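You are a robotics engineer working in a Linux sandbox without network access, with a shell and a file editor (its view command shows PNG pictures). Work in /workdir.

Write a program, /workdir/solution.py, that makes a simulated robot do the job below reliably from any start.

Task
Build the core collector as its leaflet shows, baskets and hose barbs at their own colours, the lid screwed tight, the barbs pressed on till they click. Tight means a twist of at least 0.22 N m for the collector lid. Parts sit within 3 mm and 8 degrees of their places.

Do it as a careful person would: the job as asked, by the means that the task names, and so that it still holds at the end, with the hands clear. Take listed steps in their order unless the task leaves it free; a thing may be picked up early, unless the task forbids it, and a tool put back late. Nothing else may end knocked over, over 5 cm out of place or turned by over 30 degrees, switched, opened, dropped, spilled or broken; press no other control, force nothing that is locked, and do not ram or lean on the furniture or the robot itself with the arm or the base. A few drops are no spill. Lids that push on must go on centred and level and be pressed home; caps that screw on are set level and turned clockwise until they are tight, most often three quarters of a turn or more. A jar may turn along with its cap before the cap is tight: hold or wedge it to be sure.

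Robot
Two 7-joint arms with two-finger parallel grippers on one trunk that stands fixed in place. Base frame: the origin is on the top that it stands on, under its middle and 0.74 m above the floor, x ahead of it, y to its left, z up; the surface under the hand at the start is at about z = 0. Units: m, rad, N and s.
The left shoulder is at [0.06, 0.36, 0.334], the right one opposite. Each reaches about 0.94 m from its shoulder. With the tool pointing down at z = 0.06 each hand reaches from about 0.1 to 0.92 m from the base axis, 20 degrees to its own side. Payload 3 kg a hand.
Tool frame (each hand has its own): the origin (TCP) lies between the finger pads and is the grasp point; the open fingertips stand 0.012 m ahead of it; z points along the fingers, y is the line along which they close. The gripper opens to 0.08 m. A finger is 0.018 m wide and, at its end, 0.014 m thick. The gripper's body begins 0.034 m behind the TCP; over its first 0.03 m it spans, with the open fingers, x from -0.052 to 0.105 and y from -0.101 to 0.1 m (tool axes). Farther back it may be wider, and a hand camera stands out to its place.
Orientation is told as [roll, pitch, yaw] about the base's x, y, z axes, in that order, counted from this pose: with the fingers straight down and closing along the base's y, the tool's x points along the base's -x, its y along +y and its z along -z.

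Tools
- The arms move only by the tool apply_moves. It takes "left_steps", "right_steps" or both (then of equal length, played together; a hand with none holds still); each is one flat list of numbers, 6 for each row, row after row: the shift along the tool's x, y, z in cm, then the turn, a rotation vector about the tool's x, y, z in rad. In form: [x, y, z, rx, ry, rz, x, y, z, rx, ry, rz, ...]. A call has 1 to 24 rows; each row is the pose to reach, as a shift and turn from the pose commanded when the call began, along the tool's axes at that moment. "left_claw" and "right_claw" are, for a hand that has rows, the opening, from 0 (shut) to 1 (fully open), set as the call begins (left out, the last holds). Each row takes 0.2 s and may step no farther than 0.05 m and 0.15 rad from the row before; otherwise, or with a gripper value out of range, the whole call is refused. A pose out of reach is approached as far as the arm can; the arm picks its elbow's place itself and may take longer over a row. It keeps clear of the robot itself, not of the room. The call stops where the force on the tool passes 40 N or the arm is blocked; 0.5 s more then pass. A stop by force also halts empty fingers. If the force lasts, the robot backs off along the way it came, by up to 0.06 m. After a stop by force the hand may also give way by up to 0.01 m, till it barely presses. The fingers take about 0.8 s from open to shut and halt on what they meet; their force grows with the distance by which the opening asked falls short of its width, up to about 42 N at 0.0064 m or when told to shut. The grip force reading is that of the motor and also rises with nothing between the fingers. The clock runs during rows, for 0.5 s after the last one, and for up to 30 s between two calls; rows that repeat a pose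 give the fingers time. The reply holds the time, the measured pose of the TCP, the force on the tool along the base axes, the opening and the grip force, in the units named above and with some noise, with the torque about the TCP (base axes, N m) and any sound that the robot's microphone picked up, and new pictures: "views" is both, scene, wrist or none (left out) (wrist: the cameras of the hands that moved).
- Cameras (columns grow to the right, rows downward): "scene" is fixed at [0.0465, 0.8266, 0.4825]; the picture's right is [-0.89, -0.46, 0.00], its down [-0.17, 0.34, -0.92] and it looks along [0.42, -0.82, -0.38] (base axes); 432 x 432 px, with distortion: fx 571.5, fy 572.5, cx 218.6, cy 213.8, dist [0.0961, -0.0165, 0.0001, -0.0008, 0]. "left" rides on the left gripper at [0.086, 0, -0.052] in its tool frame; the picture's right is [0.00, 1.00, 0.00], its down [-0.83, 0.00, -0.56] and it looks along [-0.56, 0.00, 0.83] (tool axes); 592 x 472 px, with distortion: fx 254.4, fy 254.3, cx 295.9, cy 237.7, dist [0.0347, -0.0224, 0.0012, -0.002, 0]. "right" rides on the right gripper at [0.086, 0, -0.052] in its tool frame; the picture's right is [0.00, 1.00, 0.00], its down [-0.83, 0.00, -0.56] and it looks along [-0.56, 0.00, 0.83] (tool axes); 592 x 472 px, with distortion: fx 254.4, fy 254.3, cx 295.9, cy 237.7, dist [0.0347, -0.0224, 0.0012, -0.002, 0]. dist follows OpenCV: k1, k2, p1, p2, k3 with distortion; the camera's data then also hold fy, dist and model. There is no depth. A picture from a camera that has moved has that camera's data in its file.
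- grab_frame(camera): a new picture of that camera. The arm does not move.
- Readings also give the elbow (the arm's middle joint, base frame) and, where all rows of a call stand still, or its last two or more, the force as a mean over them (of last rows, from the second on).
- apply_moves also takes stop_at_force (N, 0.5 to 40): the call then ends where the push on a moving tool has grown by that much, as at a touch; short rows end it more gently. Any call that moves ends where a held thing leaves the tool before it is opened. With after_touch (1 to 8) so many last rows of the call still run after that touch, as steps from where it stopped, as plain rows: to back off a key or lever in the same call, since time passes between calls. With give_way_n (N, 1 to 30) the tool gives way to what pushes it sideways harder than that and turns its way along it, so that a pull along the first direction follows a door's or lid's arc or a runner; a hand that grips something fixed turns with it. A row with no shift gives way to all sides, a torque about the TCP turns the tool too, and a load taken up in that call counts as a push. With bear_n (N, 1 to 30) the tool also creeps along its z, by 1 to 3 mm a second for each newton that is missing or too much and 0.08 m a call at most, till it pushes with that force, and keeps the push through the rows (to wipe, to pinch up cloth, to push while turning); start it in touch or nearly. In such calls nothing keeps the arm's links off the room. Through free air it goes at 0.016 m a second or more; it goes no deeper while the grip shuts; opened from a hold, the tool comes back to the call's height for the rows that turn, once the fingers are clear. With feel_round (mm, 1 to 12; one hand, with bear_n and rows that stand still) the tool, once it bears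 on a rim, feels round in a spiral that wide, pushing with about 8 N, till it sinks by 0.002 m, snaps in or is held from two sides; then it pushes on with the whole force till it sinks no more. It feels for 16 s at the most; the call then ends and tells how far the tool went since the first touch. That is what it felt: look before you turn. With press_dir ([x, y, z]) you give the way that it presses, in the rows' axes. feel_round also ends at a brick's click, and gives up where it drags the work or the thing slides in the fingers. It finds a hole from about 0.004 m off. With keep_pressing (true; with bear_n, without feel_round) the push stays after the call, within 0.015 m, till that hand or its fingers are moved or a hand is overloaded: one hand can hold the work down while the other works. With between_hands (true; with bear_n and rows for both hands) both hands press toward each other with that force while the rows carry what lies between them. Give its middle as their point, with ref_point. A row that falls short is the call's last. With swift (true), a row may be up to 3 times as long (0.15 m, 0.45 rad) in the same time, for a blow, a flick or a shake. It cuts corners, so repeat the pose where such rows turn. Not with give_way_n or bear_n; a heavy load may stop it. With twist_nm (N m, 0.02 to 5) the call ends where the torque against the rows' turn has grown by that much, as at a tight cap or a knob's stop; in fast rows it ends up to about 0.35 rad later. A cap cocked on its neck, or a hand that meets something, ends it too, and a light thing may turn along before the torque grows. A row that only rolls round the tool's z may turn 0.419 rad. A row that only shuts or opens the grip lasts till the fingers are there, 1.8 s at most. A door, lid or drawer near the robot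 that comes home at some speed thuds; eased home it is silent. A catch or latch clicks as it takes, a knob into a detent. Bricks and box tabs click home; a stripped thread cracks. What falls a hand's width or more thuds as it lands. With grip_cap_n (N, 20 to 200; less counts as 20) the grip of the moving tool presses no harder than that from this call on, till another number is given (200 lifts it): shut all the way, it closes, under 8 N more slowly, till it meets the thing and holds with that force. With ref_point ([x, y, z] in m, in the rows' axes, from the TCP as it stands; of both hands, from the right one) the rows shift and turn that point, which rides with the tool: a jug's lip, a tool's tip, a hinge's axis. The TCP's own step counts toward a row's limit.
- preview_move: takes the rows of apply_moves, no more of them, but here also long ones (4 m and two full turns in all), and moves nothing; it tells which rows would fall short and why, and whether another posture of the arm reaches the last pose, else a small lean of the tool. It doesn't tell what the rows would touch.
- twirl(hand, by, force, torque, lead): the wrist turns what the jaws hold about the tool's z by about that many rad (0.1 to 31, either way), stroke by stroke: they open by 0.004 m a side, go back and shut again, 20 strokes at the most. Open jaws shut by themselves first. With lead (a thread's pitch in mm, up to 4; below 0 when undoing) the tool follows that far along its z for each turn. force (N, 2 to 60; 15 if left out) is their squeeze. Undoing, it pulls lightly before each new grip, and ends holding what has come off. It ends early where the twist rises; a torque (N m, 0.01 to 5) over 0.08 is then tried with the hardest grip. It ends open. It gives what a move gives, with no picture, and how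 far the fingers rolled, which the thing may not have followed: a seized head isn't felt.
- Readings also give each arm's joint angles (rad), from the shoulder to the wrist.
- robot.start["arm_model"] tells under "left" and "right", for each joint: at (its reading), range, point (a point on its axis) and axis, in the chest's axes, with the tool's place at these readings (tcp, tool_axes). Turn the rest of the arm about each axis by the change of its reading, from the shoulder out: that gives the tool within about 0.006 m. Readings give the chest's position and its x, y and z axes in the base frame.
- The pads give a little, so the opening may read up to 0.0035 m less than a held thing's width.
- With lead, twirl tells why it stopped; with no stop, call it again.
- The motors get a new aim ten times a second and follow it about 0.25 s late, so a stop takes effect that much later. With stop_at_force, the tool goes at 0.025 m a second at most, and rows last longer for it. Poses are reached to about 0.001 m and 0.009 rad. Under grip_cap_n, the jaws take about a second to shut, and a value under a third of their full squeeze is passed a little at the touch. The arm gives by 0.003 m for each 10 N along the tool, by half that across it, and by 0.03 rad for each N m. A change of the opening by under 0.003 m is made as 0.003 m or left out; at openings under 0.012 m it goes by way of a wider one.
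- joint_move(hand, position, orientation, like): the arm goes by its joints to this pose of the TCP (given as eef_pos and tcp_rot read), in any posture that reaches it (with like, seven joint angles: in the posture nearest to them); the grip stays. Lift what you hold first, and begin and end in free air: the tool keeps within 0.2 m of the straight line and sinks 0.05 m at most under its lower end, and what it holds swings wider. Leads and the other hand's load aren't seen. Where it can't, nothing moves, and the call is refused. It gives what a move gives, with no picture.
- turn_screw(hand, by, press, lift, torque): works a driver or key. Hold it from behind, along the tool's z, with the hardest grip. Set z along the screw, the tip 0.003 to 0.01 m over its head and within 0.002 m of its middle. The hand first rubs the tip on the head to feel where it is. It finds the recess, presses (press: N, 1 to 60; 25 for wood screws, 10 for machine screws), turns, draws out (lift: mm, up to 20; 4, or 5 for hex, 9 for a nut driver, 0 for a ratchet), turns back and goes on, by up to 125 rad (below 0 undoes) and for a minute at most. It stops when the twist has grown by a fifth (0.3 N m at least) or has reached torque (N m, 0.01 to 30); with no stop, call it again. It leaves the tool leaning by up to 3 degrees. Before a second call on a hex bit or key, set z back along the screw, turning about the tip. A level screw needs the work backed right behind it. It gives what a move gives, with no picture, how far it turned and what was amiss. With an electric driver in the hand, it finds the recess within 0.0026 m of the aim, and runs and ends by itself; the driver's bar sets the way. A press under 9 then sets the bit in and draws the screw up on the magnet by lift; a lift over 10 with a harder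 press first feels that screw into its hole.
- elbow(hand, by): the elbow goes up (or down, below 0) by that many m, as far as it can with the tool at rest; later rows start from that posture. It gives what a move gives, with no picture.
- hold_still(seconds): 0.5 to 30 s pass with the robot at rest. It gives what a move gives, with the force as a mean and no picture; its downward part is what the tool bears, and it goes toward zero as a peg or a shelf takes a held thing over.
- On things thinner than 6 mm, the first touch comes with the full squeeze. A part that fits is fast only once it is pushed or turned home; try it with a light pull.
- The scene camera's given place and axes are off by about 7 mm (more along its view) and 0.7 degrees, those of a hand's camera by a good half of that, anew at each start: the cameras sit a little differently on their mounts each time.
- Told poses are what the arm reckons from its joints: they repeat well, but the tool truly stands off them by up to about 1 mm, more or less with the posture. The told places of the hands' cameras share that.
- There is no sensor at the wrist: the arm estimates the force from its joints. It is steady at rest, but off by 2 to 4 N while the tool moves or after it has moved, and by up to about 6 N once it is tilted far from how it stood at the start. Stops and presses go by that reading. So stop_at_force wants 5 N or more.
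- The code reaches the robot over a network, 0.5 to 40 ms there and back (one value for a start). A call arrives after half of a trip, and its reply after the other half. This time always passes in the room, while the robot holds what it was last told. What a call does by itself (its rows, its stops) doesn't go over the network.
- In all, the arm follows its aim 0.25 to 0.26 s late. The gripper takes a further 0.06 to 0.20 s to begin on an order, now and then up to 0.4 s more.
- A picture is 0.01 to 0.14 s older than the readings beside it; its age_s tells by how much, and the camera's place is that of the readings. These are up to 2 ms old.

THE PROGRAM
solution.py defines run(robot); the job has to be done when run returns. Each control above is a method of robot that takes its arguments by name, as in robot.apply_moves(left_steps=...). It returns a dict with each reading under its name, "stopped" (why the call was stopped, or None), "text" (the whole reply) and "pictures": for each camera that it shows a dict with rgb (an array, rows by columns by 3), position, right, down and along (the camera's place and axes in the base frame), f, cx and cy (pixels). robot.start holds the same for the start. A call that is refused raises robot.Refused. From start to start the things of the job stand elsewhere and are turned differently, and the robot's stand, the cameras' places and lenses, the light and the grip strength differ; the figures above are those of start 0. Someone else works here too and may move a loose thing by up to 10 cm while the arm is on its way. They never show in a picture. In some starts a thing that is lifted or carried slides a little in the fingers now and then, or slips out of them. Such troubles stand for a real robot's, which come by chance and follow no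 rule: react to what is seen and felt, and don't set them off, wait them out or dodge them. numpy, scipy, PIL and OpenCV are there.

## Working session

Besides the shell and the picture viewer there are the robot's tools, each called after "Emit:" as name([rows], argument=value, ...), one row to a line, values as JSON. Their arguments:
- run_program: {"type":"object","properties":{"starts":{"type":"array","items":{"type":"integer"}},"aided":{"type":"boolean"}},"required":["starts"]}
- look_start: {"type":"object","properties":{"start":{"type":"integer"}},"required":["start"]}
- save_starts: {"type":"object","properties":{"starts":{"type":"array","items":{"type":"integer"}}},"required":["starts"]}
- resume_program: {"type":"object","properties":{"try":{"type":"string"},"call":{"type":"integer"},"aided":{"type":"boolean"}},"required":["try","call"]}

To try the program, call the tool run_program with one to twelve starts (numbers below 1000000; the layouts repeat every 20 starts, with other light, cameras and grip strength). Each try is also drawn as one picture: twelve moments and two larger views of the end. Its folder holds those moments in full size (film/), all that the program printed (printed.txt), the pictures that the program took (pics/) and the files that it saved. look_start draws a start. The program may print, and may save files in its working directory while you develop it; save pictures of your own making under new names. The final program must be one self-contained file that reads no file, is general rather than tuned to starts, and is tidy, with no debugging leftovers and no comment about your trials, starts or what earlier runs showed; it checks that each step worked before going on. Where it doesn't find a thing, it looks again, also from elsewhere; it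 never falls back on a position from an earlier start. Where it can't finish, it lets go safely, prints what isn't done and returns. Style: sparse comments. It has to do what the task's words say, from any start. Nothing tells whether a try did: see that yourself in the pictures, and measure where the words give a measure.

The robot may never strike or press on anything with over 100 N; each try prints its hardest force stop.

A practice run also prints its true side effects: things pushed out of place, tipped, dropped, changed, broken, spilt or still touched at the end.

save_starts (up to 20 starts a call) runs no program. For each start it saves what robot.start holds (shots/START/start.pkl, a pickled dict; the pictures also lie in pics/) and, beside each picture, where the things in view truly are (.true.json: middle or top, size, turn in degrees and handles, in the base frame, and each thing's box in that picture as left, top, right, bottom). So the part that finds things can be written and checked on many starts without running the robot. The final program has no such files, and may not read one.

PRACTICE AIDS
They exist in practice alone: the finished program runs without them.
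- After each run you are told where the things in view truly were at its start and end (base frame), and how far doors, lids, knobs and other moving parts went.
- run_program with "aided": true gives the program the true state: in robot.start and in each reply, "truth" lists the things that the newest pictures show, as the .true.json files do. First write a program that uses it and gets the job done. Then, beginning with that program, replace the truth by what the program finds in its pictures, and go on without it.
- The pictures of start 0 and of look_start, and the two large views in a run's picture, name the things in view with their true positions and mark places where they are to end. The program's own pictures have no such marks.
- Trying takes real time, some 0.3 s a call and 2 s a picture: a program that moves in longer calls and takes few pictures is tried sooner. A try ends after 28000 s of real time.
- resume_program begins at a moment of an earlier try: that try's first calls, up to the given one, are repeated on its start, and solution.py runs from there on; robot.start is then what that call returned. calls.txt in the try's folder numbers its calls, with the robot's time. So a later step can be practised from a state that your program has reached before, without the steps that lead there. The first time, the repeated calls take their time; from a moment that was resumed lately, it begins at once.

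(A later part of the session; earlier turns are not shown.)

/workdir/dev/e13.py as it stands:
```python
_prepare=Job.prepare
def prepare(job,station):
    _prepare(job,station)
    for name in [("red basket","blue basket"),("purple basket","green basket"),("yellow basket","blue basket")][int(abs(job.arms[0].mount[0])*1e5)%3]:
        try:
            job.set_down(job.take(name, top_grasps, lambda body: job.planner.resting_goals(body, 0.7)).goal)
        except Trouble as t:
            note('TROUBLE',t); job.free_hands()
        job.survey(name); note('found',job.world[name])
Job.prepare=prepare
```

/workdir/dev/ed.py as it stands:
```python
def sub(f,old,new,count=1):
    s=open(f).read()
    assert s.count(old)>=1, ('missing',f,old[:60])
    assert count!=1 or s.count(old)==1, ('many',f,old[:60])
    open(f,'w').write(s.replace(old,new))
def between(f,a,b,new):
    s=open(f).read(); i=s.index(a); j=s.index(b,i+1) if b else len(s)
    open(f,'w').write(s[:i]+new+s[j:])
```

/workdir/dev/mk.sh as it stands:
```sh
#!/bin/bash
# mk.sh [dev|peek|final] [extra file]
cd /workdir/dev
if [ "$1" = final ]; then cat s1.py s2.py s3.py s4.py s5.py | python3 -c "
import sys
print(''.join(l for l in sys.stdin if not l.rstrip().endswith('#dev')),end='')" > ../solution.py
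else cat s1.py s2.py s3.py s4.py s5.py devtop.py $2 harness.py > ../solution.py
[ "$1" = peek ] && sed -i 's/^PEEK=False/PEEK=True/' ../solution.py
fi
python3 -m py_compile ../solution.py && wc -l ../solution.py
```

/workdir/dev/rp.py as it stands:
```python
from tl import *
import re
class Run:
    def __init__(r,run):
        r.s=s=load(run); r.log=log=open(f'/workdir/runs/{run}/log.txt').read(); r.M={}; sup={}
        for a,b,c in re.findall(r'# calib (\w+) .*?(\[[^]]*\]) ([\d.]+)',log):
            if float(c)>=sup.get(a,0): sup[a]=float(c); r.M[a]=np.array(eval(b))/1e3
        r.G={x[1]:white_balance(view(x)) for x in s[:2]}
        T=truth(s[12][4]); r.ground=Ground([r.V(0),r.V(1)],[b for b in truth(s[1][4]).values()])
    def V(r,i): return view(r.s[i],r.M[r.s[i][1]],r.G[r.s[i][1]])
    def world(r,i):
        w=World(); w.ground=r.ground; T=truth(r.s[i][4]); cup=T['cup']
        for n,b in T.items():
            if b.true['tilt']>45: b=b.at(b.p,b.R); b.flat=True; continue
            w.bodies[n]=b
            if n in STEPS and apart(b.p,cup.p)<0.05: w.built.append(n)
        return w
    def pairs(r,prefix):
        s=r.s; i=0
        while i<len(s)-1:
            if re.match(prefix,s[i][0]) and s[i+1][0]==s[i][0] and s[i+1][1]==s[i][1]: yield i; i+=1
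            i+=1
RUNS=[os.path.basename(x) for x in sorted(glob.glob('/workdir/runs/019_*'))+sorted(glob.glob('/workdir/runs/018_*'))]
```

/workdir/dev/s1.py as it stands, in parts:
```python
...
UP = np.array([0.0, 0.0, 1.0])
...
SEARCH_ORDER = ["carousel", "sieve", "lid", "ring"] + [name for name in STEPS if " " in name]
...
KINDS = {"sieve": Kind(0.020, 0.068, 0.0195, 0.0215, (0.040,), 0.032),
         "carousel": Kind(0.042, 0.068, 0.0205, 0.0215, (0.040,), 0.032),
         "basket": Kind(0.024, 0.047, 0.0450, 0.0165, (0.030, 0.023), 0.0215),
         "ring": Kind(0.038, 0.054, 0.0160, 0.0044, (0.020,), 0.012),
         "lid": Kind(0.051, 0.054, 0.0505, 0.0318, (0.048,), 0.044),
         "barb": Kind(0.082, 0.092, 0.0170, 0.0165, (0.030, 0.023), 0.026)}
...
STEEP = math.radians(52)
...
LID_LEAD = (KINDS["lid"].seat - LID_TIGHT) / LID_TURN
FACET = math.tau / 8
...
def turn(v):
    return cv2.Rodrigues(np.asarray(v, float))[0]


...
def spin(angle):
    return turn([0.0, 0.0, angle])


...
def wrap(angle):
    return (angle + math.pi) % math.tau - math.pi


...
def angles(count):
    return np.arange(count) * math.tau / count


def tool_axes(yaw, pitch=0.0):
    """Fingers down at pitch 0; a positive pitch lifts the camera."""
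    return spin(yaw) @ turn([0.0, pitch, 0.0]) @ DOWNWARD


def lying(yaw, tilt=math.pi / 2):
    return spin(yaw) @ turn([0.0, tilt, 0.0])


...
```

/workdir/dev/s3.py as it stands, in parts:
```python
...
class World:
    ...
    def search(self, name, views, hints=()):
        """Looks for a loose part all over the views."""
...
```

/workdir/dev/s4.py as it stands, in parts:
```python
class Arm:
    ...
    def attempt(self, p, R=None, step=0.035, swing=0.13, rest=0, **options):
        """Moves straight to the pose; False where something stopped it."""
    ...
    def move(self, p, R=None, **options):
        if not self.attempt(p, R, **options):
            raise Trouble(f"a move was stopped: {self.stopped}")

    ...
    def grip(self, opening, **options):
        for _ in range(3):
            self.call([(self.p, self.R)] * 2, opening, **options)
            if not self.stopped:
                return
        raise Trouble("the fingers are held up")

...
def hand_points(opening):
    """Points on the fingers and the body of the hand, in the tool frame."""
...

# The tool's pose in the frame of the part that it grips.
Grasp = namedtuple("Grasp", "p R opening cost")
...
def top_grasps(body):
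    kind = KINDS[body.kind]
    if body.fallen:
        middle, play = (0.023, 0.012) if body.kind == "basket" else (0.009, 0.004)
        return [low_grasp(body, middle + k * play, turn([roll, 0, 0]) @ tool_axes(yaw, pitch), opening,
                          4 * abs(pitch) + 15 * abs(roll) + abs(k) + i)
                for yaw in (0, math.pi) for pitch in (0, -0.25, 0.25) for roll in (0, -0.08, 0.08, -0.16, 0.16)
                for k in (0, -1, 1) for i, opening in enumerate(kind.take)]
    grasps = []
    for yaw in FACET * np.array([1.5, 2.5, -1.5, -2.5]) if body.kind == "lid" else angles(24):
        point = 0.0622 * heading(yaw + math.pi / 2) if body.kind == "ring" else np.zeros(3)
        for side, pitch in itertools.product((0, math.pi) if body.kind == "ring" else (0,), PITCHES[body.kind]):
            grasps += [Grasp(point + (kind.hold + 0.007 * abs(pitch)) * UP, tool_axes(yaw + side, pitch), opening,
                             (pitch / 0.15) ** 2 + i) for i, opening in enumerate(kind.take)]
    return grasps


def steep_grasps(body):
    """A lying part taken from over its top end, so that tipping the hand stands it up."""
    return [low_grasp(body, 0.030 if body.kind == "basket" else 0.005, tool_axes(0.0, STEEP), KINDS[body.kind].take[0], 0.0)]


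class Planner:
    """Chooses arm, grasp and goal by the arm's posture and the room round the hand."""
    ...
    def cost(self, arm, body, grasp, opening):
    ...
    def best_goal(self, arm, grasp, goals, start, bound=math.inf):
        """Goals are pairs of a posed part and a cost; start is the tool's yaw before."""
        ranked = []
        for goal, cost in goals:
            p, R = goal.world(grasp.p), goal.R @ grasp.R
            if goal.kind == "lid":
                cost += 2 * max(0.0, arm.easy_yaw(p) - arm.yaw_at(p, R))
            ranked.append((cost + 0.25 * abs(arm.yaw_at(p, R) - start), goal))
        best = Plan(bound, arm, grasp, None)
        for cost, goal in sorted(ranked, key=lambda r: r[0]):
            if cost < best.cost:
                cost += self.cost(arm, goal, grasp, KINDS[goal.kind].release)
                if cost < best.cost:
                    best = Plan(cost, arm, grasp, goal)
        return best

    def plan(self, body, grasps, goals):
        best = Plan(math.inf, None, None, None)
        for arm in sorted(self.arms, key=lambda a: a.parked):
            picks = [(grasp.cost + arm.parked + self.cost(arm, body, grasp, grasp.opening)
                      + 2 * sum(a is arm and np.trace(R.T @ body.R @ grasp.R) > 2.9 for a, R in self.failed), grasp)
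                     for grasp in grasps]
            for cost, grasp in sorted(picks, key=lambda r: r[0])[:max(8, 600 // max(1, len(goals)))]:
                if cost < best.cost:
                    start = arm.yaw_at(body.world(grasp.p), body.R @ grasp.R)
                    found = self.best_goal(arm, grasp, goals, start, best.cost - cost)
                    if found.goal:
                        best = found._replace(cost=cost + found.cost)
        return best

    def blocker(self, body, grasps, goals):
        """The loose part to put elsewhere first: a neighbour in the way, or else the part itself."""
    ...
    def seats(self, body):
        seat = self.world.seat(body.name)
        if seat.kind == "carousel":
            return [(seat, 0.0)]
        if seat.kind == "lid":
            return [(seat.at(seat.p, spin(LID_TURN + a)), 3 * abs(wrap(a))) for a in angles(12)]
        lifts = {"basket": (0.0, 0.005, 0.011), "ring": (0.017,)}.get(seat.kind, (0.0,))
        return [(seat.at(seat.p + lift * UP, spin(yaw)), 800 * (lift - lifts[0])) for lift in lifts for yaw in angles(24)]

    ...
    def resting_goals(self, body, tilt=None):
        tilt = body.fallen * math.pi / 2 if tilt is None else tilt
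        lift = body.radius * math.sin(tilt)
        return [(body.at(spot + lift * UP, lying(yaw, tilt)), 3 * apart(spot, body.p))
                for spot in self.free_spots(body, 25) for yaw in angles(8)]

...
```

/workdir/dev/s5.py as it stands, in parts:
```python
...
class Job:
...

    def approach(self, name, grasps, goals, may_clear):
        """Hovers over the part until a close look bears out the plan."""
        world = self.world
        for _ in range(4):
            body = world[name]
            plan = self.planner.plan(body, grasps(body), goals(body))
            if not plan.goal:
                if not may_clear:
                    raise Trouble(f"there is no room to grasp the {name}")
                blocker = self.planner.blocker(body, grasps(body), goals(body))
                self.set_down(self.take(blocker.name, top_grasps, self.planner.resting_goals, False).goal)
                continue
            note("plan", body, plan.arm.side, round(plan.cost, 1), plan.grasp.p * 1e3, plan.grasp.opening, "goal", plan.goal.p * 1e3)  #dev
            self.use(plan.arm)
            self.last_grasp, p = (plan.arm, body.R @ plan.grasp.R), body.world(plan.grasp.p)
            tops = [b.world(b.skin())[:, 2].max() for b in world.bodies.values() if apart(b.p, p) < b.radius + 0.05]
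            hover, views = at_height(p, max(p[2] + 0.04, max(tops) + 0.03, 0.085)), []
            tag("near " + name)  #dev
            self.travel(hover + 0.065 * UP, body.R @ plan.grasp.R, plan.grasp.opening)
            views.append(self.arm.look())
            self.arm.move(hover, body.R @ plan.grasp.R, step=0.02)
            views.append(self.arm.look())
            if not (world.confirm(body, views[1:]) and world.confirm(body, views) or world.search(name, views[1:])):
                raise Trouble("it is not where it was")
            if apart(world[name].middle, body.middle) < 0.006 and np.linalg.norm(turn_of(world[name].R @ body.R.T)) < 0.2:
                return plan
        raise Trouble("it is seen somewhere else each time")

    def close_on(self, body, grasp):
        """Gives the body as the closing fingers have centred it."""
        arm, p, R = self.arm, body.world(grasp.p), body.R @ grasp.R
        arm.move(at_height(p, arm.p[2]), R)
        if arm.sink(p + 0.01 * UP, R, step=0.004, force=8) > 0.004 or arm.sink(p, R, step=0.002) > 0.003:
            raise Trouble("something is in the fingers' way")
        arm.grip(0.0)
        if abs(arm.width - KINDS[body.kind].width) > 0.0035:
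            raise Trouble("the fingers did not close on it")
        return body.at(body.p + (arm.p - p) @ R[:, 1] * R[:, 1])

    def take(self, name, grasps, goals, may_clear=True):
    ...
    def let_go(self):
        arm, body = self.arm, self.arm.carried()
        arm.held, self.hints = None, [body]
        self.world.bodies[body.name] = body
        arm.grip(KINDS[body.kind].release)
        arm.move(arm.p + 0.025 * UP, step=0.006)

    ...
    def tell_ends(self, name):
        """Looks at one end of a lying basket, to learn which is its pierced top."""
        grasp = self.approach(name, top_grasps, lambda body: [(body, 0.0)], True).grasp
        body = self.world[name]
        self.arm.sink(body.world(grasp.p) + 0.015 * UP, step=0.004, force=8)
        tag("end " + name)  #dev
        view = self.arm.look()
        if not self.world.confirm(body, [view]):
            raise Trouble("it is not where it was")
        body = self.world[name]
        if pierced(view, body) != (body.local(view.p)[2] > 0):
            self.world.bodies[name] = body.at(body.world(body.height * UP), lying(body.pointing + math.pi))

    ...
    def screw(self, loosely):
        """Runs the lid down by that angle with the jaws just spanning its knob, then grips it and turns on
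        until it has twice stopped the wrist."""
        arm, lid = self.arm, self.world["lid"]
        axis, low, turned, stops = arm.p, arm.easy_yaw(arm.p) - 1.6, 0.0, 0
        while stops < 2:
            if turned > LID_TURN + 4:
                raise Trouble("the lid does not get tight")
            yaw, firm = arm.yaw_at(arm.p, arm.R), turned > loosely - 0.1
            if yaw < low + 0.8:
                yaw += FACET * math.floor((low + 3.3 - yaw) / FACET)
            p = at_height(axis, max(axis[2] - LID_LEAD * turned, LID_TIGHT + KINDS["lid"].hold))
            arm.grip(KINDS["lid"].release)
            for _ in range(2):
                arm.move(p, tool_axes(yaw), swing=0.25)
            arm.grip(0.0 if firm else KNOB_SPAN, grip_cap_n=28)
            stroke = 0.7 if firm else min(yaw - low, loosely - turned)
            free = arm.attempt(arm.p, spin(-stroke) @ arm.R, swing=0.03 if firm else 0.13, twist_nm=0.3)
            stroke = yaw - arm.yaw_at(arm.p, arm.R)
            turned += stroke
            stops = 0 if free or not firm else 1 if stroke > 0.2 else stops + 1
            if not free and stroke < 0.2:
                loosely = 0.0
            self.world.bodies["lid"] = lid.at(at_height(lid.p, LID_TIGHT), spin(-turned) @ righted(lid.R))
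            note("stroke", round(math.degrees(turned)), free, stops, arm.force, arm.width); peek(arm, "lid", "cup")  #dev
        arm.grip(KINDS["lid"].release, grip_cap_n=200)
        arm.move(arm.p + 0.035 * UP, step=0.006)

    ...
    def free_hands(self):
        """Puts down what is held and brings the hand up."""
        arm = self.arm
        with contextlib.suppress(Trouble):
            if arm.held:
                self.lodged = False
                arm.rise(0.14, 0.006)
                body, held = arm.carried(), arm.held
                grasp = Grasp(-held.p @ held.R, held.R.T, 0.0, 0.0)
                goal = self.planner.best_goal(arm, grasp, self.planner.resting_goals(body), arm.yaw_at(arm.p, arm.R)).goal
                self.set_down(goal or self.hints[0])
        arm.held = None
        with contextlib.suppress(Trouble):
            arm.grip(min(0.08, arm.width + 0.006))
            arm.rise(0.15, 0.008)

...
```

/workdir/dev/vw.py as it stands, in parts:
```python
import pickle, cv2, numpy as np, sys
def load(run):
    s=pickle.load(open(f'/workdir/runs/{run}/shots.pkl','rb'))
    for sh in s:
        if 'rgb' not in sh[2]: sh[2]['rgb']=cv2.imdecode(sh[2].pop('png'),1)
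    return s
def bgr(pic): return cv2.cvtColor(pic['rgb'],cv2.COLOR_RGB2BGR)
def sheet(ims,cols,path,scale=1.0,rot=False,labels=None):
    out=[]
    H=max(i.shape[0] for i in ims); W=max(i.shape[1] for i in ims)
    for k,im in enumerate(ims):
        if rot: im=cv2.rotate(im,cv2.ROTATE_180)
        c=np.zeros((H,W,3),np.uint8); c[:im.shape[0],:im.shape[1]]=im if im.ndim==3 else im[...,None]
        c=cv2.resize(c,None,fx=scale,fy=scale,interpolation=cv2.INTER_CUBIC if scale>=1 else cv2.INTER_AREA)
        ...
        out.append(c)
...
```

View /workdir/v/a.png

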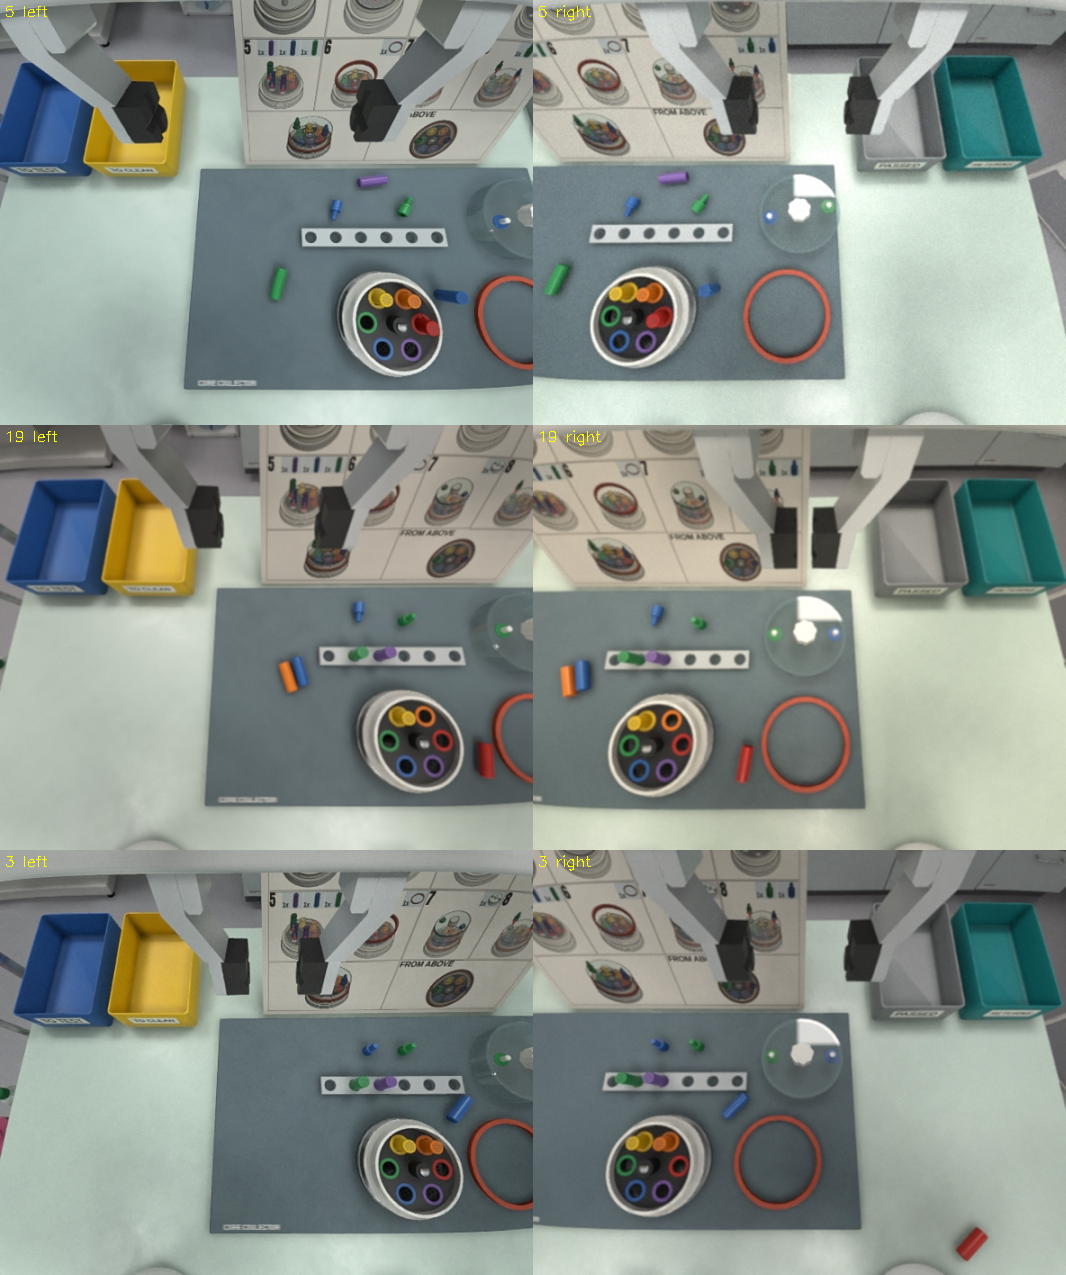

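```bash
cd /workdir/dev && python3 - <<'EOF'
from vw import *
S=load('024_start8')
for i,x in enumerate(S):
    if 'ring' in x[0] or 'done green basket' in x[0]:
        d=x[3]; print(i,x[0],x[1],d['t'],'L',d['left_eef_pos'],d['left_elbow'],np.round(d['left_joint angles'],1),'R',d['right_eef_pos'],d['right_elbow'],np.round(d['right_joint angles'],1))
EOF
grep -c "out of reach" ../runs/01[89]_*/log.txt ../runs/024*/log.txt | grep -v ":0"; cat kin.py | head -60
```

```text
96 done green basket left 658.6 L [0.2709, -0.0644, 0.1245] [0.048, 0.2071, 0.6219] [-1.  -0.3  2.2  2.5  0.5  0.5 -1.3] R [0.3314, -0.6989, 0.3202] [0.0301, -0.3529, 0.659] [-0.7 -0.3 -0.2  2.5 -0.1  1.   0.1]
97 done green basket left 663.3 L [0.2701, -0.0644, 0.1246] [0.0111, 0.1908, 0.6091] [-0.9 -0.4  2.   2.4  0.7  0.6 -0.3] R [0.3314, -0.6989, 0.3202] [0.0301, -0.3529, 0.659] [-0.7 -0.3 -0.2  2.5 -0.1  1.   0.1]
98 near ring left 680.7 L [0.4, 0.1504, 0.3109] [0.1208, 0.4478, 0.6428] [-1.6  0.4  2.2  2.3 -0.1  1.3  0.7] R [0.3995, -0.249, 0.3108] [0.024, -0.331, 0.6569] [-0.1 -0.4  0.3  2.4  0.2  1.4  0.1]
99 near ring right 682.2 L [0.4, 0.1504, 0.3109] [0.1208, 0.4478, 0.6428] [-1.6  0.4  2.2  2.3 -0.1  1.3  0.7] R [0.3995, -0.249, 0.3109] [0.024, -0.331, 0.6569] [-0.1 -0.4  0.3  2.4  0.2  1.4  0.1]
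100 near ring left 711.6 L [0.4003, 0.1507, 0.31] [0.0199, 0.2431, 0.6361] [-0.6 -0.5  1.   2.3  0.5  1.5  0.1] R [0.4006, -0.2502, 0.3102] [0.0239, -0.33, 0.657] [-0.1 -0.4  0.3  2.4  0.2  1.4  0.1]
101 near ring right 712.4 L [0.4003, 0.1508, 0.31] [0.0199, 0.2431, 0.6361] [-0.6 -0.5  1.   2.3  0.5  1.5  0.1] R [0.4006, -0.2502, 0.3102] [0.0239, -0.33, 0.657] [-0.1 -0.4  0.3  2.4  0.2  1.4  0.1]
102 near ring left 725.6 L [0.3176, -0.2746, 0.1566] [0.247, 0.168, 0.5199] [ 0.6  0.8  0.7  1.6 -0.6  1.   0.5] R [0.3295, -0.6998, 0.3206] [0.028, -0.3549, 0.659] [-0.7 -0.3 -0.2  2.5 -0.1  1.   0.1]
103 near ring left 727.6 L [0.3176, -0.2736, 0.0922] [0.256, 0.1521, 0.491] [ 0.6  0.9  0.7  1.6 -0.6  0.9  0.5] R [0.3295, -0.6997, 0.3206] [0.028, -0.355, 0.6591] [-0.7 -0.3 -0.2  2.5 -0.1  1.   0.1]
104 off ring left 741.2 L [0.3318, -0.145, 0.1018] [0.2681, 0.242, 0.556] [ 0.3  0.6  0.8  2.1 -0.7  0.7 -0. ] R [0.3295, -0.6998, 0.3206] [0.0281, -0.3549, 0.6589] [-0.7 -0.3 -0.2  2.5 -0.1  1.   0.1]
105 over ring left 745.0 L [0.3319, -0.1003, 0.0806] [0.265, 0.2569, 0.567] [ 0.2  0.6  0.8  2.2 -0.7  0.6  0. ] R [0.3295, -0.6997, 0.3206] [0.0281, -0.3549, 0.6589] [-0.7 -0.3 -0.2  2.5 -0.1  1.   0.1]
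108 done ring left 757.4 L [0.2693, -0.1014, 0.1245] [0.218, 0.2652, 0.603] [ 0.2  0.4  0.9  2.3 -0.6  0.6  0. ] R [0.3296, -0.6997, 0.3206] [0.0279, -0.3551, 0.6591] [-0.7 -0.3 -0.2  2.5 -0.1  1.   0.1]
109 done ring left 762.1 L [0.2699, -0.101, 0.1249] [0.261, 0.2889, 0.5821] [-0.   0.6  1.1  2.3 -0.8  0.7 -1. ] R [0.3295, -0.6997, 0.3206] [0.0279, -0.3549, 0.659] [-0.7 -0.3 -0.2  2.5 -0.1  1.   0.1]
../runs/024_start8/log.txt:4
import numpy as np, pickle
from scipy.spatial.transform import Rotation as Rot
R0=np.diag([-1.,1,-1])
def rotv(v):
    a=np.linalg.norm(v)
    if a<1e-12: return np.eye(3)
    k=v/a; K=np.array([[0,-k[2],k[1]],[k[2],0,-k[0]],[-k[1],k[0],0]])
    return np.eye(3)+np.sin(a)*K+(1-np.cos(a))*K@K
class Chain:
    def __init__(s,start,side):
        m=start['arm_model'][side]
        s.at=np.array(m['at']); s.lo,s.hi=np.array(m['range']).T
        c=np.array(start['chest position'])
        s.pt=np.array(m['point'])+c; s.ax=np.array(m['axis']); s.ax/=np.linalg.norm(s.ax,axis=1)[:,None]
        s.tcp=np.array(m['tcp'])+c; s.R=np.array(m['tool_axes']).T
    def fk(s,q):
        R=np.eye(3); t=np.zeros(3); P=[];A=[]
        for i in range(7):
            P.append(R@s.pt[i]+t); A.append(R@s.ax[i])
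            Ri=rotv(s.ax[i]*(q[i]-s.at[i]))
            t=R@(s.pt[i]-Ri@s.pt[i])+t; R=R@Ri
        return R@s.tcp+t,R@s.R,np.array(P),np.array(A)
if __name__=='__main__':
    st=pickle.load(open('shots/0/start.pkl','rb'))
    for side in('left','right'):
        ch=Chain(st,side)
        p,R,P,A=ch.fk(np.array([0,0,0,np.pi/2,0,np.pi/2,0]))
        print(np.round(p,4),np.round(R,3),np.round(P,4),np.round(A,3),sep='\n')
    ch=Chain(st,'right')
    for q in ([0.433,0.117,0.611,2.702,-0.202,0.349,1.229],[-0.278,-1.225,1.611,3.032,1.567,1.225,-0.161]):
        p,R,P,A=ch.fk(np.array(q)); print(p,np.round(R,3),np.linalg.norm(P[4]-P[0]),P[3],P[4])
```

```bash
cd /workdir/dev && python3 - <<'EOF'
from ed import *
between('s4.py','''# The tool's pose in the frame of the part''','''    grasps = []
    for yaw in FACET''','''# The tool's pose in the frame of the part that it grips; extra is the width beyond that of the part's usual grip.
Grasp = namedtuple("Grasp", "p R opening cost extra", defaults=(0.0, 0.0))
Plan = namedtuple("Plan", "cost arm grasp goal")
LOW_PITCHES = (0.0, -0.25, 0.25, 0.55, 0.85)


def low_grasp(body, along, R, opening, cost=0.0, extra=0.0, aside=0.0):
    """A grasp on a lying part, as deep as the fingertips can go; R is the tool's axes with the part along x."""
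    height = 0.0013 - body.radius - (hand_points(opening)[:32] @ R[2]).min()
    point = [along, aside, 0.0] + R[:, 2] * height / R[2, 2]
    return Grasp(point @ lying(0), lying(0).T @ R, opening, cost, extra)


def side_grasps(body):
    middle, play = (0.023, 0.012) if body.kind == "basket" else (0.009, 0.004)
    return [low_grasp(body, middle + k * play, turn([roll, 0, 0]) @ tool_axes(yaw, pitch), opening,
                      4 * abs(pitch) + 15 * abs(roll) + abs(k) + i)
            for yaw in (0, math.pi) for pitch in LOW_PITCHES for roll in (0, -0.08, 0.08, -0.16, 0.16)
            for k in (0, -1, 1) for i, opening in enumerate(KINDS[body.kind].take)]


def end_grasps(body):
    return [low_grasp(body, body.height / 2, tool_axes(yaw, pitch), body.height + gap, 4 + 4 * abs(pitch) + abs(k) + i,
                      body.height - KINDS[body.kind].width, 0.004 * k)
            for yaw in (-math.pi / 2, math.pi / 2) for pitch in LOW_PITCHES
            for k in (0, -1, 1) for i, gap in enumerate((0.014, 0.007))]


def top_grasps(body):
    if body.fallen:
        return side_grasps(body) + end_grasps(body)
    kind = KINDS[body.kind]
''')
sub('s4.py','''    kind = KINDS[body.kind]
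    grasps = []
''','''    kind, grasps = KINDS[body.kind], []
''')
sub('s4.py','tool_axes(0.0, STEEP), KINDS[body.kind].take[0], 0.0)]','tool_axes(0.0, STEEP), KINDS[body.kind].take[0])]')
sub('s4.py','self.cost(arm, goal, grasp, KINDS[goal.kind].release)','self.cost(arm, goal, grasp, KINDS[goal.kind].release + grasp.extra)')
sub('s4.py','''+ 2 * sum(a is arm and np.trace(R.T @ body.R @ grasp.R) > 2.9 for a, R in self.failed), grasp)''','''+ sum(1 + 2 * (np.trace(R.T @ body.R @ grasp.R) > 2.9) for a, R in self.failed if a is arm), grasp)''')
sub('s4.py','3 * abs(wrap(a))) for a in angles(12)]','10 * abs(wrap(a))) for a in angles(12)]')
sub('s5.py','if abs(arm.width - KINDS[body.kind].width) > 0.0035:','if abs(arm.width - KINDS[body.kind].width - grasp.extra) > 0.0035:')
sub('s5.py','''        arm.grip(KINDS[body.kind].release)
        arm.move(arm.p + 0.025 * UP, step=0.006)''','''        arm.grip(KINDS[body.kind].release + max(0.0, arm.width - KINDS[body.kind].width))
        arm.move(arm.p + 0.025 * UP, step=0.006)''')
sub('s5.py','grasp = Grasp(-held.p @ held.R, held.R.T, 0.0, 0.0)','grasp = Grasp(-held.p @ held.R, held.R.T, arm.width, extra=arm.width - KINDS[held.kind].width)')
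sub('s5.py','self.approach(name, top_grasps, lambda body: [(body, 0.0)], True).grasp','self.approach(name, side_grasps, lambda body: [(body, 0.0)]).grasp')
sub('s5.py','def approach(self, name, grasps, goals, may_clear):','def approach(self, name, grasps, goals, may_clear=True):')
sub('s5.py','''            free = arm.attempt(arm.p, spin(-stroke) @ arm.R, swing=0.03 if firm else 0.13, twist_nm=0.3)''','''            free = arm.attempt(arm.p - LID_LEAD * stroke * UP, spin(-stroke) @ arm.R, swing=0.03 if firm else 0.13, twist_nm=0.3)''')
EOF
cat > t19.py <<'EOF'
from rp import *
for run,name in (('024_start5','purple basket'),('024_start19','orange basket'),('024_start3','red basket')):
    r=Run(run); n=len(r.s); w=r.world(n-1); V=[r.V(n-2),r.V(n-1)]
    for k in SEARCH_ORDER:
        if k not in w.bodies: print(k,w.search(k,V))
    class Rb: start=r.s[0][3]|{'text':'','stopped':None,'chest position':[0,0,.334]}
    arms=[Arm(Rb,s) for s in ('left','right')]; P=Planner(w,arms); b=w[name]; t=time.time()
    for g in (side_grasps,top_grasps):
        p=P.plan(b,g(b),P.resting_goals(b)); print(run,b.p,b.pointing,p.cost,p.goal and (p.arm.side,p.grasp.p*1e3,p.grasp.extra,(b.R@p.grasp.R)[:,2],p.goal.p),time.time()-t)
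    print(P.blocker(b,side_grasps(b),[(b,0)]).name)
EOF
python3 t19.py
```

```text
purple basket True
green basket True
green barb True
blue barb True
024_start5 [0.49 0.02 0.02] 1.7300517529395867 inf None 0.3600492477416992
024_start5 [0.49 0.02 0.02] 1.7300517529395867 5.252786648563077 ('right', array([-4.9 ,  0.  , 22.75]), 0.028999999999999998, array([-0., -0., -1.]), array([0.45, 0.22, 0.02])) 0.9269134998321533
purple basket
orange basket True
red basket True
blue basket True
blue barb True
024_start19 [0.38 0.17 0.02] -2.8346918177906004 inf None 0.6132760047912598
024_start19 [0.38 0.17 0.02] -2.8346918177906004 5.292209696394681 ('right', array([-4.9 ,  0.  , 22.75]), 0.028999999999999998, array([ 0.,  0., -1.]), array([0.39, 0.22, 0.02])) 1.4437577724456787
blue basket
red basket True
blue basket True
024_start3 [ 0.17 -0.46  0.01] 2.2643009683130635 15.156144765553272 ('right', array([-12.09,  -1.95,  -2.94]), 0.0, array([-0.56,  0.51, -0.65]), array([0.24, 0.13, 0.02])) 0.16442036628723145
024_start3 [ 0.17 -0.46  0.01] 2.2643009683130635 15.156144765553272 ('right', array([-12.09,  -1.95,  -2.94]), 0.0, array([-0.56,  0.51, -0.65]), array([0.24, 0.13, 0.02])) 0.3582949638366699
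ring
```

```bash
cd /workdir/dev && python3 - <<'EOF'
from ed import *
sub('s5.py','''        grasp = self.approach(name, side_grasps, lambda body: [(body, 0.0)]).grasp
''','''        grasp = self.approach(name, lambda body: [g for g in side_grasps(body) if abs(g.R[2, 2]) < 0.3],
                              lambda body: [(body, 0.0)]).grasp
''')
EOF
./mk.sh peek e13.py
```

```text
1552 ../solution.py
```

Emit:
run_program(starts=[5,19,3,6,10,11,18], aided=true)

```text
start 5: the program ran to its end; ended at 1176 s after 779 calls; force stops 0; side effects: none; picture: runs/025_start5/film.png
truly, at the start (base frame, m): sieve disc middle [0.238, 0.277, 0.019], turned 31.0 degrees; basket carousel middle [0.392, 0.252, 0.02], turned -87.0 degrees; red core basket middle [0.39, 0.03, 0.031], turned -90.0 degrees; orange core basket middle [0.328, 0.161, 0.031], turned -102.0 degrees; yellow core basket middle [0.341, -0.069, 0.031], turned -178.0 degrees; green core basket middle [0.39, 0.11, 0.031], turned -90.0 degrees; blue core basket middle [0.303, -0.042, 0.031], turned -86.0 degrees; purple core basket middle [0.39, 0.07, 0.031], turned -90.0 degrees; seal ring middle [0.265, -0.155, 0.012], turned -90.0 degrees; collector lid middle [0.418, -0.175, 0.035], turned 100.0 degrees; vacuum hose barb middle [0.435, 0.109, 0.017], turned 163.0 degrees; probe hose barb middle [0.442, -0.007, 0.017], turned -34.0 degrees; core collector leaflet middle [0.62, 0.05, 0.133], turned -90.0 degrees; yellow sorting bin middle [0.6, 0.445, 0.028], turned -90.0 degrees; grey sorting bin middle [0.6, -0.345, 0.028], turned -90.0 degrees; core collector board middle [0.345, 0.05, 0.009], turned -90.0 degrees
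truly, at the end (base frame, m): sieve disc middle [0.269, 0.052, 0.031], turned 40.0 degrees; basket carousel middle [0.269, 0.052, 0.054], turned -87.0 degrees; red core basket middle [0.27, 0.016, 0.047], turned 94.0 degrees; orange core basket middle [0.3, 0.035, 0.047], turned -100.0 degrees; yellow core basket middle [0.299, 0.071, 0.047], turned -175.0 degrees; green core basket middle [0.267, 0.087, 0.047], turned -87.0 degrees; blue core basket middle [0.237, 0.069, 0.047], turned -50.0 degrees; purple core basket middle [0.238, 0.032, 0.047], turned -132.0 degrees; seal ring middle [0.27, 0.051, 0.042], turned -71.0 degrees; collector lid middle [0.269, 0.051, 0.073], turned -116.0 degrees; vacuum hose barb middle [0.249, 0.01, 0.099], turned 26.0 degrees; probe hose barb middle [0.289, 0.093, 0.099], turned -32.0 degrees; collector cup middle [0.269, 0.051, 0.038], turned -88.0 degrees; core collector board middle [0.345, 0.05, 0.009], turned -90.0 degrees; core collector leaflet middle [0.62, 0.05, 0.133], turned -90.0 degrees
green basket: it does not sit right.
The collector is built.

start 19: the program ran to its end; ended at 1020 s after 685 calls; force stops 1, the hardest at 40 N; side effects: none; picture: runs/025_start19/film.png
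truly, at the start (base frame, m): sieve disc middle [0.275, 0.249, 0.019], turned -99.0 degrees; basket carousel middle [0.429, 0.236, 0.02], turned -180.0 degrees; red core basket middle [0.39, -0.02, 0.031], turned -90.0 degrees; orange core basket middle [0.341, 0.151, 0.031], turned 106.0 degrees; yellow core basket middle [0.39, -0.1, 0.031], turned -90.0 degrees; green core basket middle [0.39, 0.06, 0.031], turned -90.0 degrees; blue core basket middle [0.39, -0.06, 0.031], turned -90.0 degrees; purple core basket middle [0.39, 0.02, 0.031], turned -90.0 degrees; seal ring middle [0.265, -0.205, 0.012], turned -90.0 degrees; collector lid middle [0.425, -0.205, 0.035], turned -90.0 degrees; vacuum hose barb middle [0.465, 0.047, 0.017], turned 173.0 degrees; probe hose barb middle [0.45, -0.03, 0.025], turned -90.0 degrees; yellow sorting bin middle [0.6, 0.395, 0.028], turned -90.0 degrees; core collector leaflet middle [0.62, 0.0, 0.133], turned -90.0 degrees; blue sorting bin middle [0.6, 0.55, 0.028], turned -90.0 degrees; grey sorting bin middle [0.6, -0.395, 0.028], turned -90.0 degrees
truly, at the end (base frame, m): sieve disc middle [0.27, 0.0, 0.031], turned -98.0 degrees; basket carousel middle [0.27, -0.001, 0.054], turned -90.0 degrees; red core basket middle [0.271, -0.037, 0.047], turned -90.0 degrees; orange core basket middle [0.301, -0.019, 0.047], turned 106.0 degrees; yellow core basket middle [0.301, 0.017, 0.047], turned -120.0 degrees; green core basket middle [0.27, 0.035, 0.047], turned 179.0 degrees; blue core basket middle [0.239, 0.017, 0.047], turned -90.0 degrees; purple core basket middle [0.239, -0.019, 0.047], turned 62.0 degrees; seal ring middle [0.27, 0.0, 0.042], turned -90.0 degrees; collector lid middle [0.27, -0.001, 0.073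], turned -93.0 degrees; vacuum hose barb middle [0.268, -0.047, 0.099], turned 29.0 degrees; probe hose barb middle [0.272, 0.045, 0.099], turned -76.0 degrees; collector cup middle [0.27, -0.001, 0.038], turned -90.0 degrees; core collector board middle [0.345, 0.0, 0.009], turned -90.0 degrees; core collector leaflet middle [0.62, 0.0, 0.133], turned -90.0 degrees; blue sorting bin middle [0.6, 0.55, 0.028], turned -90.0 degrees
The collector is built.

start 3: the program ran to its end; ended at 1017 s after 690 calls; force stops 1, the hardest at 40 N; side effects: none; picture: runs/025_start3/film.png
truly, at the start (base frame, m): sieve disc middle [0.259, 0.178, 0.019], turned -66.0 degrees; basket carousel middle [0.415, 0.215, 0.02], turned -55.0 degrees; red core basket middle [0.39, -0.02, 0.031], turned -90.0 degrees; orange core basket middle [0.39, 0.1, 0.031], turned -90.0 degrees; yellow core basket middle [0.433, -0.105, 0.031], turned 97.0 degrees; green core basket middle [0.39, 0.06, 0.031], turned -90.0 degrees; blue core basket middle [0.39, -0.06, 0.031], turned -90.0 degrees; purple core basket middle [0.39, 0.02, 0.031], turned -90.0 degrees; seal ring middle [0.27, -0.168, 0.012], turned -102.0 degrees; collector lid middle [0.425, -0.205, 0.035], turned -90.0 degrees; vacuum hose barb middle [0.45, 0.03, 0.025], turned -90.0 degrees; probe hose barb middle [0.45, -0.03, 0.025], turned -90.0 degrees; core collector leaflet middle [0.62, 0.0, 0.133], turned -90.0 degrees; grey sorting bin middle [0.6, -0.395, 0.028], turned -90.0 degrees; yellow sorting bin middle [0.6, 0.395, 0.028], turned -90.0 degrees; teal sorting bin middle [0.6, -0.55, 0.028], turned -90.0 degrees
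truly, at the end (base frame, m): sieve disc middle [0.269, -0.001, 0.031], turned -66.0 degrees; basket carousel middle [0.27, 0.0, 0.054], turned -93.0 degrees; red core basket middle [0.269, -0.036, 0.047], turned -90.0 degrees; orange core basket middle [0.301, -0.019, 0.047], turned -90.0 degrees; yellow core basket middle [0.302, 0.017, 0.047], turned -108.0 degrees; green core basket middle [0.272, 0.036, 0.047], turned -90.0 degrees; blue core basket middle [0.24, 0.02, 0.047], turned 30.0 degrees; purple core basket middle [0.239, -0.017, 0.047], turned -135.0 degrees; seal ring middle [0.27, -0.001, 0.042], turned -88.0 degrees; collector lid middle [0.27, 0.0, 0.073], turned -91.0 degrees; vacuum hose barb middle [0.269, -0.046, 0.099], turned -90.0 degrees; probe hose barb middle [0.27, 0.046, 0.099], turned -91.0 degrees; collector cup middle [0.27, 0.0, 0.038], turned -90.0 degrees; core collector board middle [0.345, 0.0, 0.009], turned -90.0 degrees; core collector leaflet middle [0.62, 0.0, 0.133], turned -90.0 degrees; blue sorting bin middle [0.6, 0.55, 0.028], turned -90.0 degrees
The collector is built.

start 6: the program ran to its end; ended at 1108 s after 753 calls; force stops 8, the hardest at 51 N; side effects: none; picture: runs/025_start6/film.png
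truly, at the start (base frame, m): sieve disc middle [0.231, 0.207, 0.019], turned -176.0 degrees; basket carousel middle [0.398, 0.275, 0.02], turned -162.0 degrees; red core basket middle [0.39, 0.03, 0.031], turned -90.0 degrees; orange core basket middle [0.351, 0.159, 0.031], turned 85.0 degrees; yellow core basket middle [0.283, -0.062, 0.031], turned -96.0 degrees; green core basket middle [0.39, 0.11, 0.031], turned -90.0 degrees; blue core basket middle [0.39, -0.01, 0.031], turned -90.0 degrees; purple core basket middle [0.39, 0.07, 0.031], turned -90.0 degrees; collector lid middle [0.425, -0.155, 0.035], turned -90.0 degrees; vacuum hose barb middle [0.455, 0.108, 0.017], turned 160.0 degrees; probe hose barb middle [0.431, 0.048, 0.017], turned 171.0 degrees; core collector leaflet middle [0.62, 0.05, 0.133], turned -90.0 degrees; grey sorting bin middle [0.6, -0.345, 0.028], turned -90.0 degrees; yellow sorting bin middle [0.6, 0.445, 0.028], turned -90.0 degrees; core collector board middle [0.345, 0.05, 0.009], turned -90.0 degrees; collector cup middle [0.27, 0.05, 0.038], turned -90.0 degrees
truly, at the end (base frame, m): sieve disc middle [0.272, 0.053, 0.031], turned -174.0 degrees; basket carousel middle [0.272, 0.054, 0.054], turned -89.0 degrees; red core basket middle [0.273, 0.018, 0.047], turned -89.0 degrees; orange core basket middle [0.303, 0.037, 0.047], turned 86.0 degrees; yellow core basket middle [0.302, 0.072, 0.047], turned -110.0 degrees; green core basket middle [0.271, 0.089, 0.047], turned 5.0 degrees; blue core basket middle [0.241, 0.072, 0.047], turned -89.0 degrees; purple core basket middle [0.242, 0.036, 0.047], turned -94.0 degrees; seal ring middle [0.272, 0.053, 0.042], turned 83.0 degrees; collector lid middle [0.272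, 0.054, 0.073], turned -89.0 degrees; vacuum hose barb middle [0.272, 0.008, 0.099], turned -64.0 degrees; probe hose barb middle [0.271, 0.1, 0.099], turned -59.0 degrees; collector cup middle [0.272, 0.054, 0.038], turned -89.0 degrees; core collector board middle [0.345, 0.05, 0.009], turned -90.0 degrees; core collector leaflet middle [0.62, 0.05, 0.133], turned -90.0 degrees
last check of the lid: the fingers are held up.
last check of the lid: the fingers are held up.
Stopped: last check of the lid failed 2 times.
The collector is built.

start 10: the program ran to its end; ended at 1140 s after 758 calls; force stops 0; side effects: none; picture: runs/025_start10/film.png
truly, at the start (base frame, m): sieve disc middle [0.253, 0.202, 0.019], turned -123.0 degrees; basket carousel middle [0.415, 0.165, 0.02], turned -55.0 degrees; red core basket middle [0.39, -0.07, 0.031], turned -90.0 degrees; orange core basket middle [0.39, 0.05, 0.031], turned -90.0 degrees; yellow core basket middle [0.39, -0.15, 0.031], turned -90.0 degrees; green core basket middle [0.39, 0.01, 0.031], turned -90.0 degrees; blue core basket middle [0.362, -0.112, 0.031], turned 68.0 degrees; purple core basket middle [0.39, -0.03, 0.031], turned -90.0 degrees; seal ring middle [0.229, -0.244, 0.012], turned 0.0 degrees; collector lid middle [0.397, -0.266, 0.035], turned -99.0 degrees; vacuum hose barb middle [0.423, -0.046, 0.017], turned -175.0 degrees; probe hose barb middle [0.45, -0.08, 0.025], turned -90.0 degrees; core collector leaflet middle [0.62, -0.05, 0.133], turned -90.0 degrees; grey sorting bin middle [0.6, -0.445, 0.028], turned -90.0 degrees; yellow sorting bin middle [0.6, 0.345, 0.028], turned -90.0 degrees; core collector board middle [0.345, -0.05, 0.009],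 turned -90.0 degrees
truly, at the end (base frame, m): sieve disc middle [0.27, -0.053, 0.031], turned -123.0 degrees; basket carousel middle [0.269, -0.053, 0.054], turned -89.0 degrees; red core basket middle [0.27, -0.089, 0.047], turned 60.0 degrees; orange core basket middle [0.3, -0.07, 0.047], turned -90.0 degrees; yellow core basket middle [0.3, -0.034, 0.047], turned -117.0 degrees; green core basket middle [0.268, -0.017, 0.047], turned -90.0 degrees; blue core basket middle [0.238, -0.035, 0.047], turned -150.0 degrees; purple core basket middle [0.238, -0.071, 0.047], turned -90.0 degrees; seal ring middle [0.27, -0.053, 0.042], turned 17.0 degrees; collector lid middle [0.269, -0.053, 0.073], turned -96.0 degrees; vacuum hose barb middle [0.264, -0.099, 0.099], turned -28.0 degrees; probe hose barb middle [0.274, -0.007, 0.099], turned -107.0 degrees; collector cup middle [0.269, -0.053, 0.038], turned -91.0 degrees; core collector board middle [0.345, -0.05, 0.009], turned -90.0 degrees; core collector leaflet middle [0.62, -0.05, 0.133], turned -90.0 degrees
red basket: the part has slipped out.
The collector is built.

start 11: the program ran to its end; ended at 1222 s after 818 calls; force stops 0; side effects: none; picture: runs/025_start11/film.png
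truly, at the start (base frame, m): sieve disc middle [0.257, 0.334, 0.019], turned 2.0 degrees; basket carousel middle [0.448, 0.268, 0.02], turned -89.0 degrees; red core basket middle [0.39, 0.03, 0.031], turned -90.0 degrees; orange core basket middle [0.284, 0.169, 0.031], turned 38.0 degrees; yellow core basket middle [0.309, -0.063, 0.031], turned -51.0 degrees; green core basket middle [0.39, 0.11, 0.031], turned -90.0 degrees; blue core basket middle [0.39, -0.01, 0.031], turned -90.0 degrees; purple core basket middle [0.39, 0.07, 0.031], turned -90.0 degrees; seal ring middle [0.265, -0.155, 0.012], turned -90.0 degrees; collector lid middle [0.425, -0.155, 0.035], turned -90.0 degrees; vacuum hose barb middle [0.45, 0.08, 0.025], turned -90.0 degrees; probe hose barb middle [0.45, 0.02, 0.025], turned -90.0 degrees; yellow sorting bin middle [0.6, 0.445, 0.028], turned -90.0 degrees; core collector leaflet middle [0.62, 0.05, 0.133], turned -90.0 degrees; blue sorting bin middle [0.6, 0.6, 0.028], turned -90.0 degrees; core collector board middle [0.345, 0.05, 0.009], turned -90.0 degrees
truly, at the end (base frame, m): sieve disc middle [0.27, 0.051, 0.031], turned 0.0 degrees; basket carousel middle [0.27, 0.05, 0.054], turned -90.0 degrees; red core basket middle [0.27, 0.014, 0.047], turned -75.0 degrees; orange core basket middle [0.301, 0.033, 0.047], turned 38.0 degrees; yellow core basket middle [0.301, 0.069, 0.047], turned -51.0 degrees; green core basket middle [0.271, 0.086, 0.047], turned -63.0 degrees; blue core basket middle [0.239, 0.069, 0.047], turned -90.0 degrees; purple core basket middle [0.238, 0.032, 0.047], turned 164.0 degrees; seal ring middle [0.271, 0.051, 0.042], turned -74.0 degrees; collector lid middle [0.27, 0.05, 0.073],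 turned -92.0 degrees; vacuum hose barb middle [0.269, 0.004, 0.099], turned -91.0 degrees; probe hose barb middle [0.272, 0.096, 0.099], turned -91.0 degrees; collector cup middle [0.27, 0.05, 0.038], turned -90.0 degrees; core collector board middle [0.345, 0.05, 0.009], turned -90.0 degrees; core collector leaflet middle [0.62, 0.05, 0.133], turned -90.0 degrees; blue sorting bin middle [0.6, 0.6, 0.028], turned -90.0 degrees
red basket: the part has slipped out.
purple basket: a pose is out of reach.
purple basket: a pose is out of reach.
green basket: the part has slipped out.
The collector is built.

start 18: the program ran to its end; ended at 1009 s after 693 calls; force stops 0; side effects: none; picture: runs/025_start18/film.png
truly, at the start (base frame, m): sieve disc middle [0.259, 0.263, 0.019], turned 8.0 degrees; basket carousel middle [0.417, 0.306, 0.02], turned 144.0 degrees; red core basket middle [0.416, 0.056, 0.031], turned 131.0 degrees; orange core basket middle [0.414, 0.202, 0.031], turned 96.0 degrees; yellow core basket middle [0.421, -0.005, 0.031], turned -91.0 degrees; green core basket middle [0.39, 0.16, 0.031], turned -90.0 degrees; blue core basket middle [0.361, 0.031, 0.031], turned 108.0 degrees; purple core basket middle [0.39, 0.12, 0.031], turned -90.0 degrees; seal ring middle [0.265, -0.105, 0.012], turned -90.0 degrees; collector lid middle [0.412, -0.171, 0.035], turned 2.0 degrees; vacuum hose barb middle [0.45, 0.13, 0.025], turned -90.0 degrees; probe hose barb middle [0.45, 0.07, 0.025], turned -90.0 degrees; core collector leaflet middle [0.622, 0.106, 0.133], turned -90.0 degrees; grey sorting bin middle [0.6, -0.295, 0.028], turned -90.0 degrees; yellow sorting bin middle [0.6, 0.495, 0.028], turned -90.0 degrees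; core collector board middle [0.345, 0.1, 0.009], turned -90.0 degrees
truly, at the end (base frame, m): sieve disc middle [0.27, 0.1, 0.031], turned 8.0 degrees; basket carousel middle [0.27, 0.099, 0.054], turned -92.0 degrees; red core basket middle [0.268, 0.064, 0.047], turned -88.0 degrees; orange core basket middle [0.3, 0.081, 0.047], turned 96.0 degrees; yellow core basket middle [0.301, 0.117, 0.047], turned -91.0 degrees; green core basket middle [0.271, 0.135, 0.047], turned -135.0 degrees; blue core basket middle [0.239, 0.119, 0.047], turned -30.0 degrees; purple core basket middle [0.238, 0.083, 0.047], turned -135.0 degrees; seal ring middle [0.27, 0.1, 0.042], turned -135.0 degrees; collector lid middle [0.27, 0.1, 0.073], turned -91.0 degrees; vacuum hose barb middle [0.269, 0.054, 0.099], turned -91.0 degrees; probe hose barb middle [0.27, 0.146, 0.099], turned -77.0 degrees; collector cup middle [0.27, 0.1, 0.038], turned -90.0 degrees; core collector board middle [0.345, 0.1, 0.009], turned -90.0 degrees; core collector leaflet middle [0.622, 0.106, 0.133], turned -90.0 degrees; blue sorting bin middle [0.6, 0.65, 0.028], turned -90.0 degrees
red basket: something is in the fingers' way.
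The collector is built.
```

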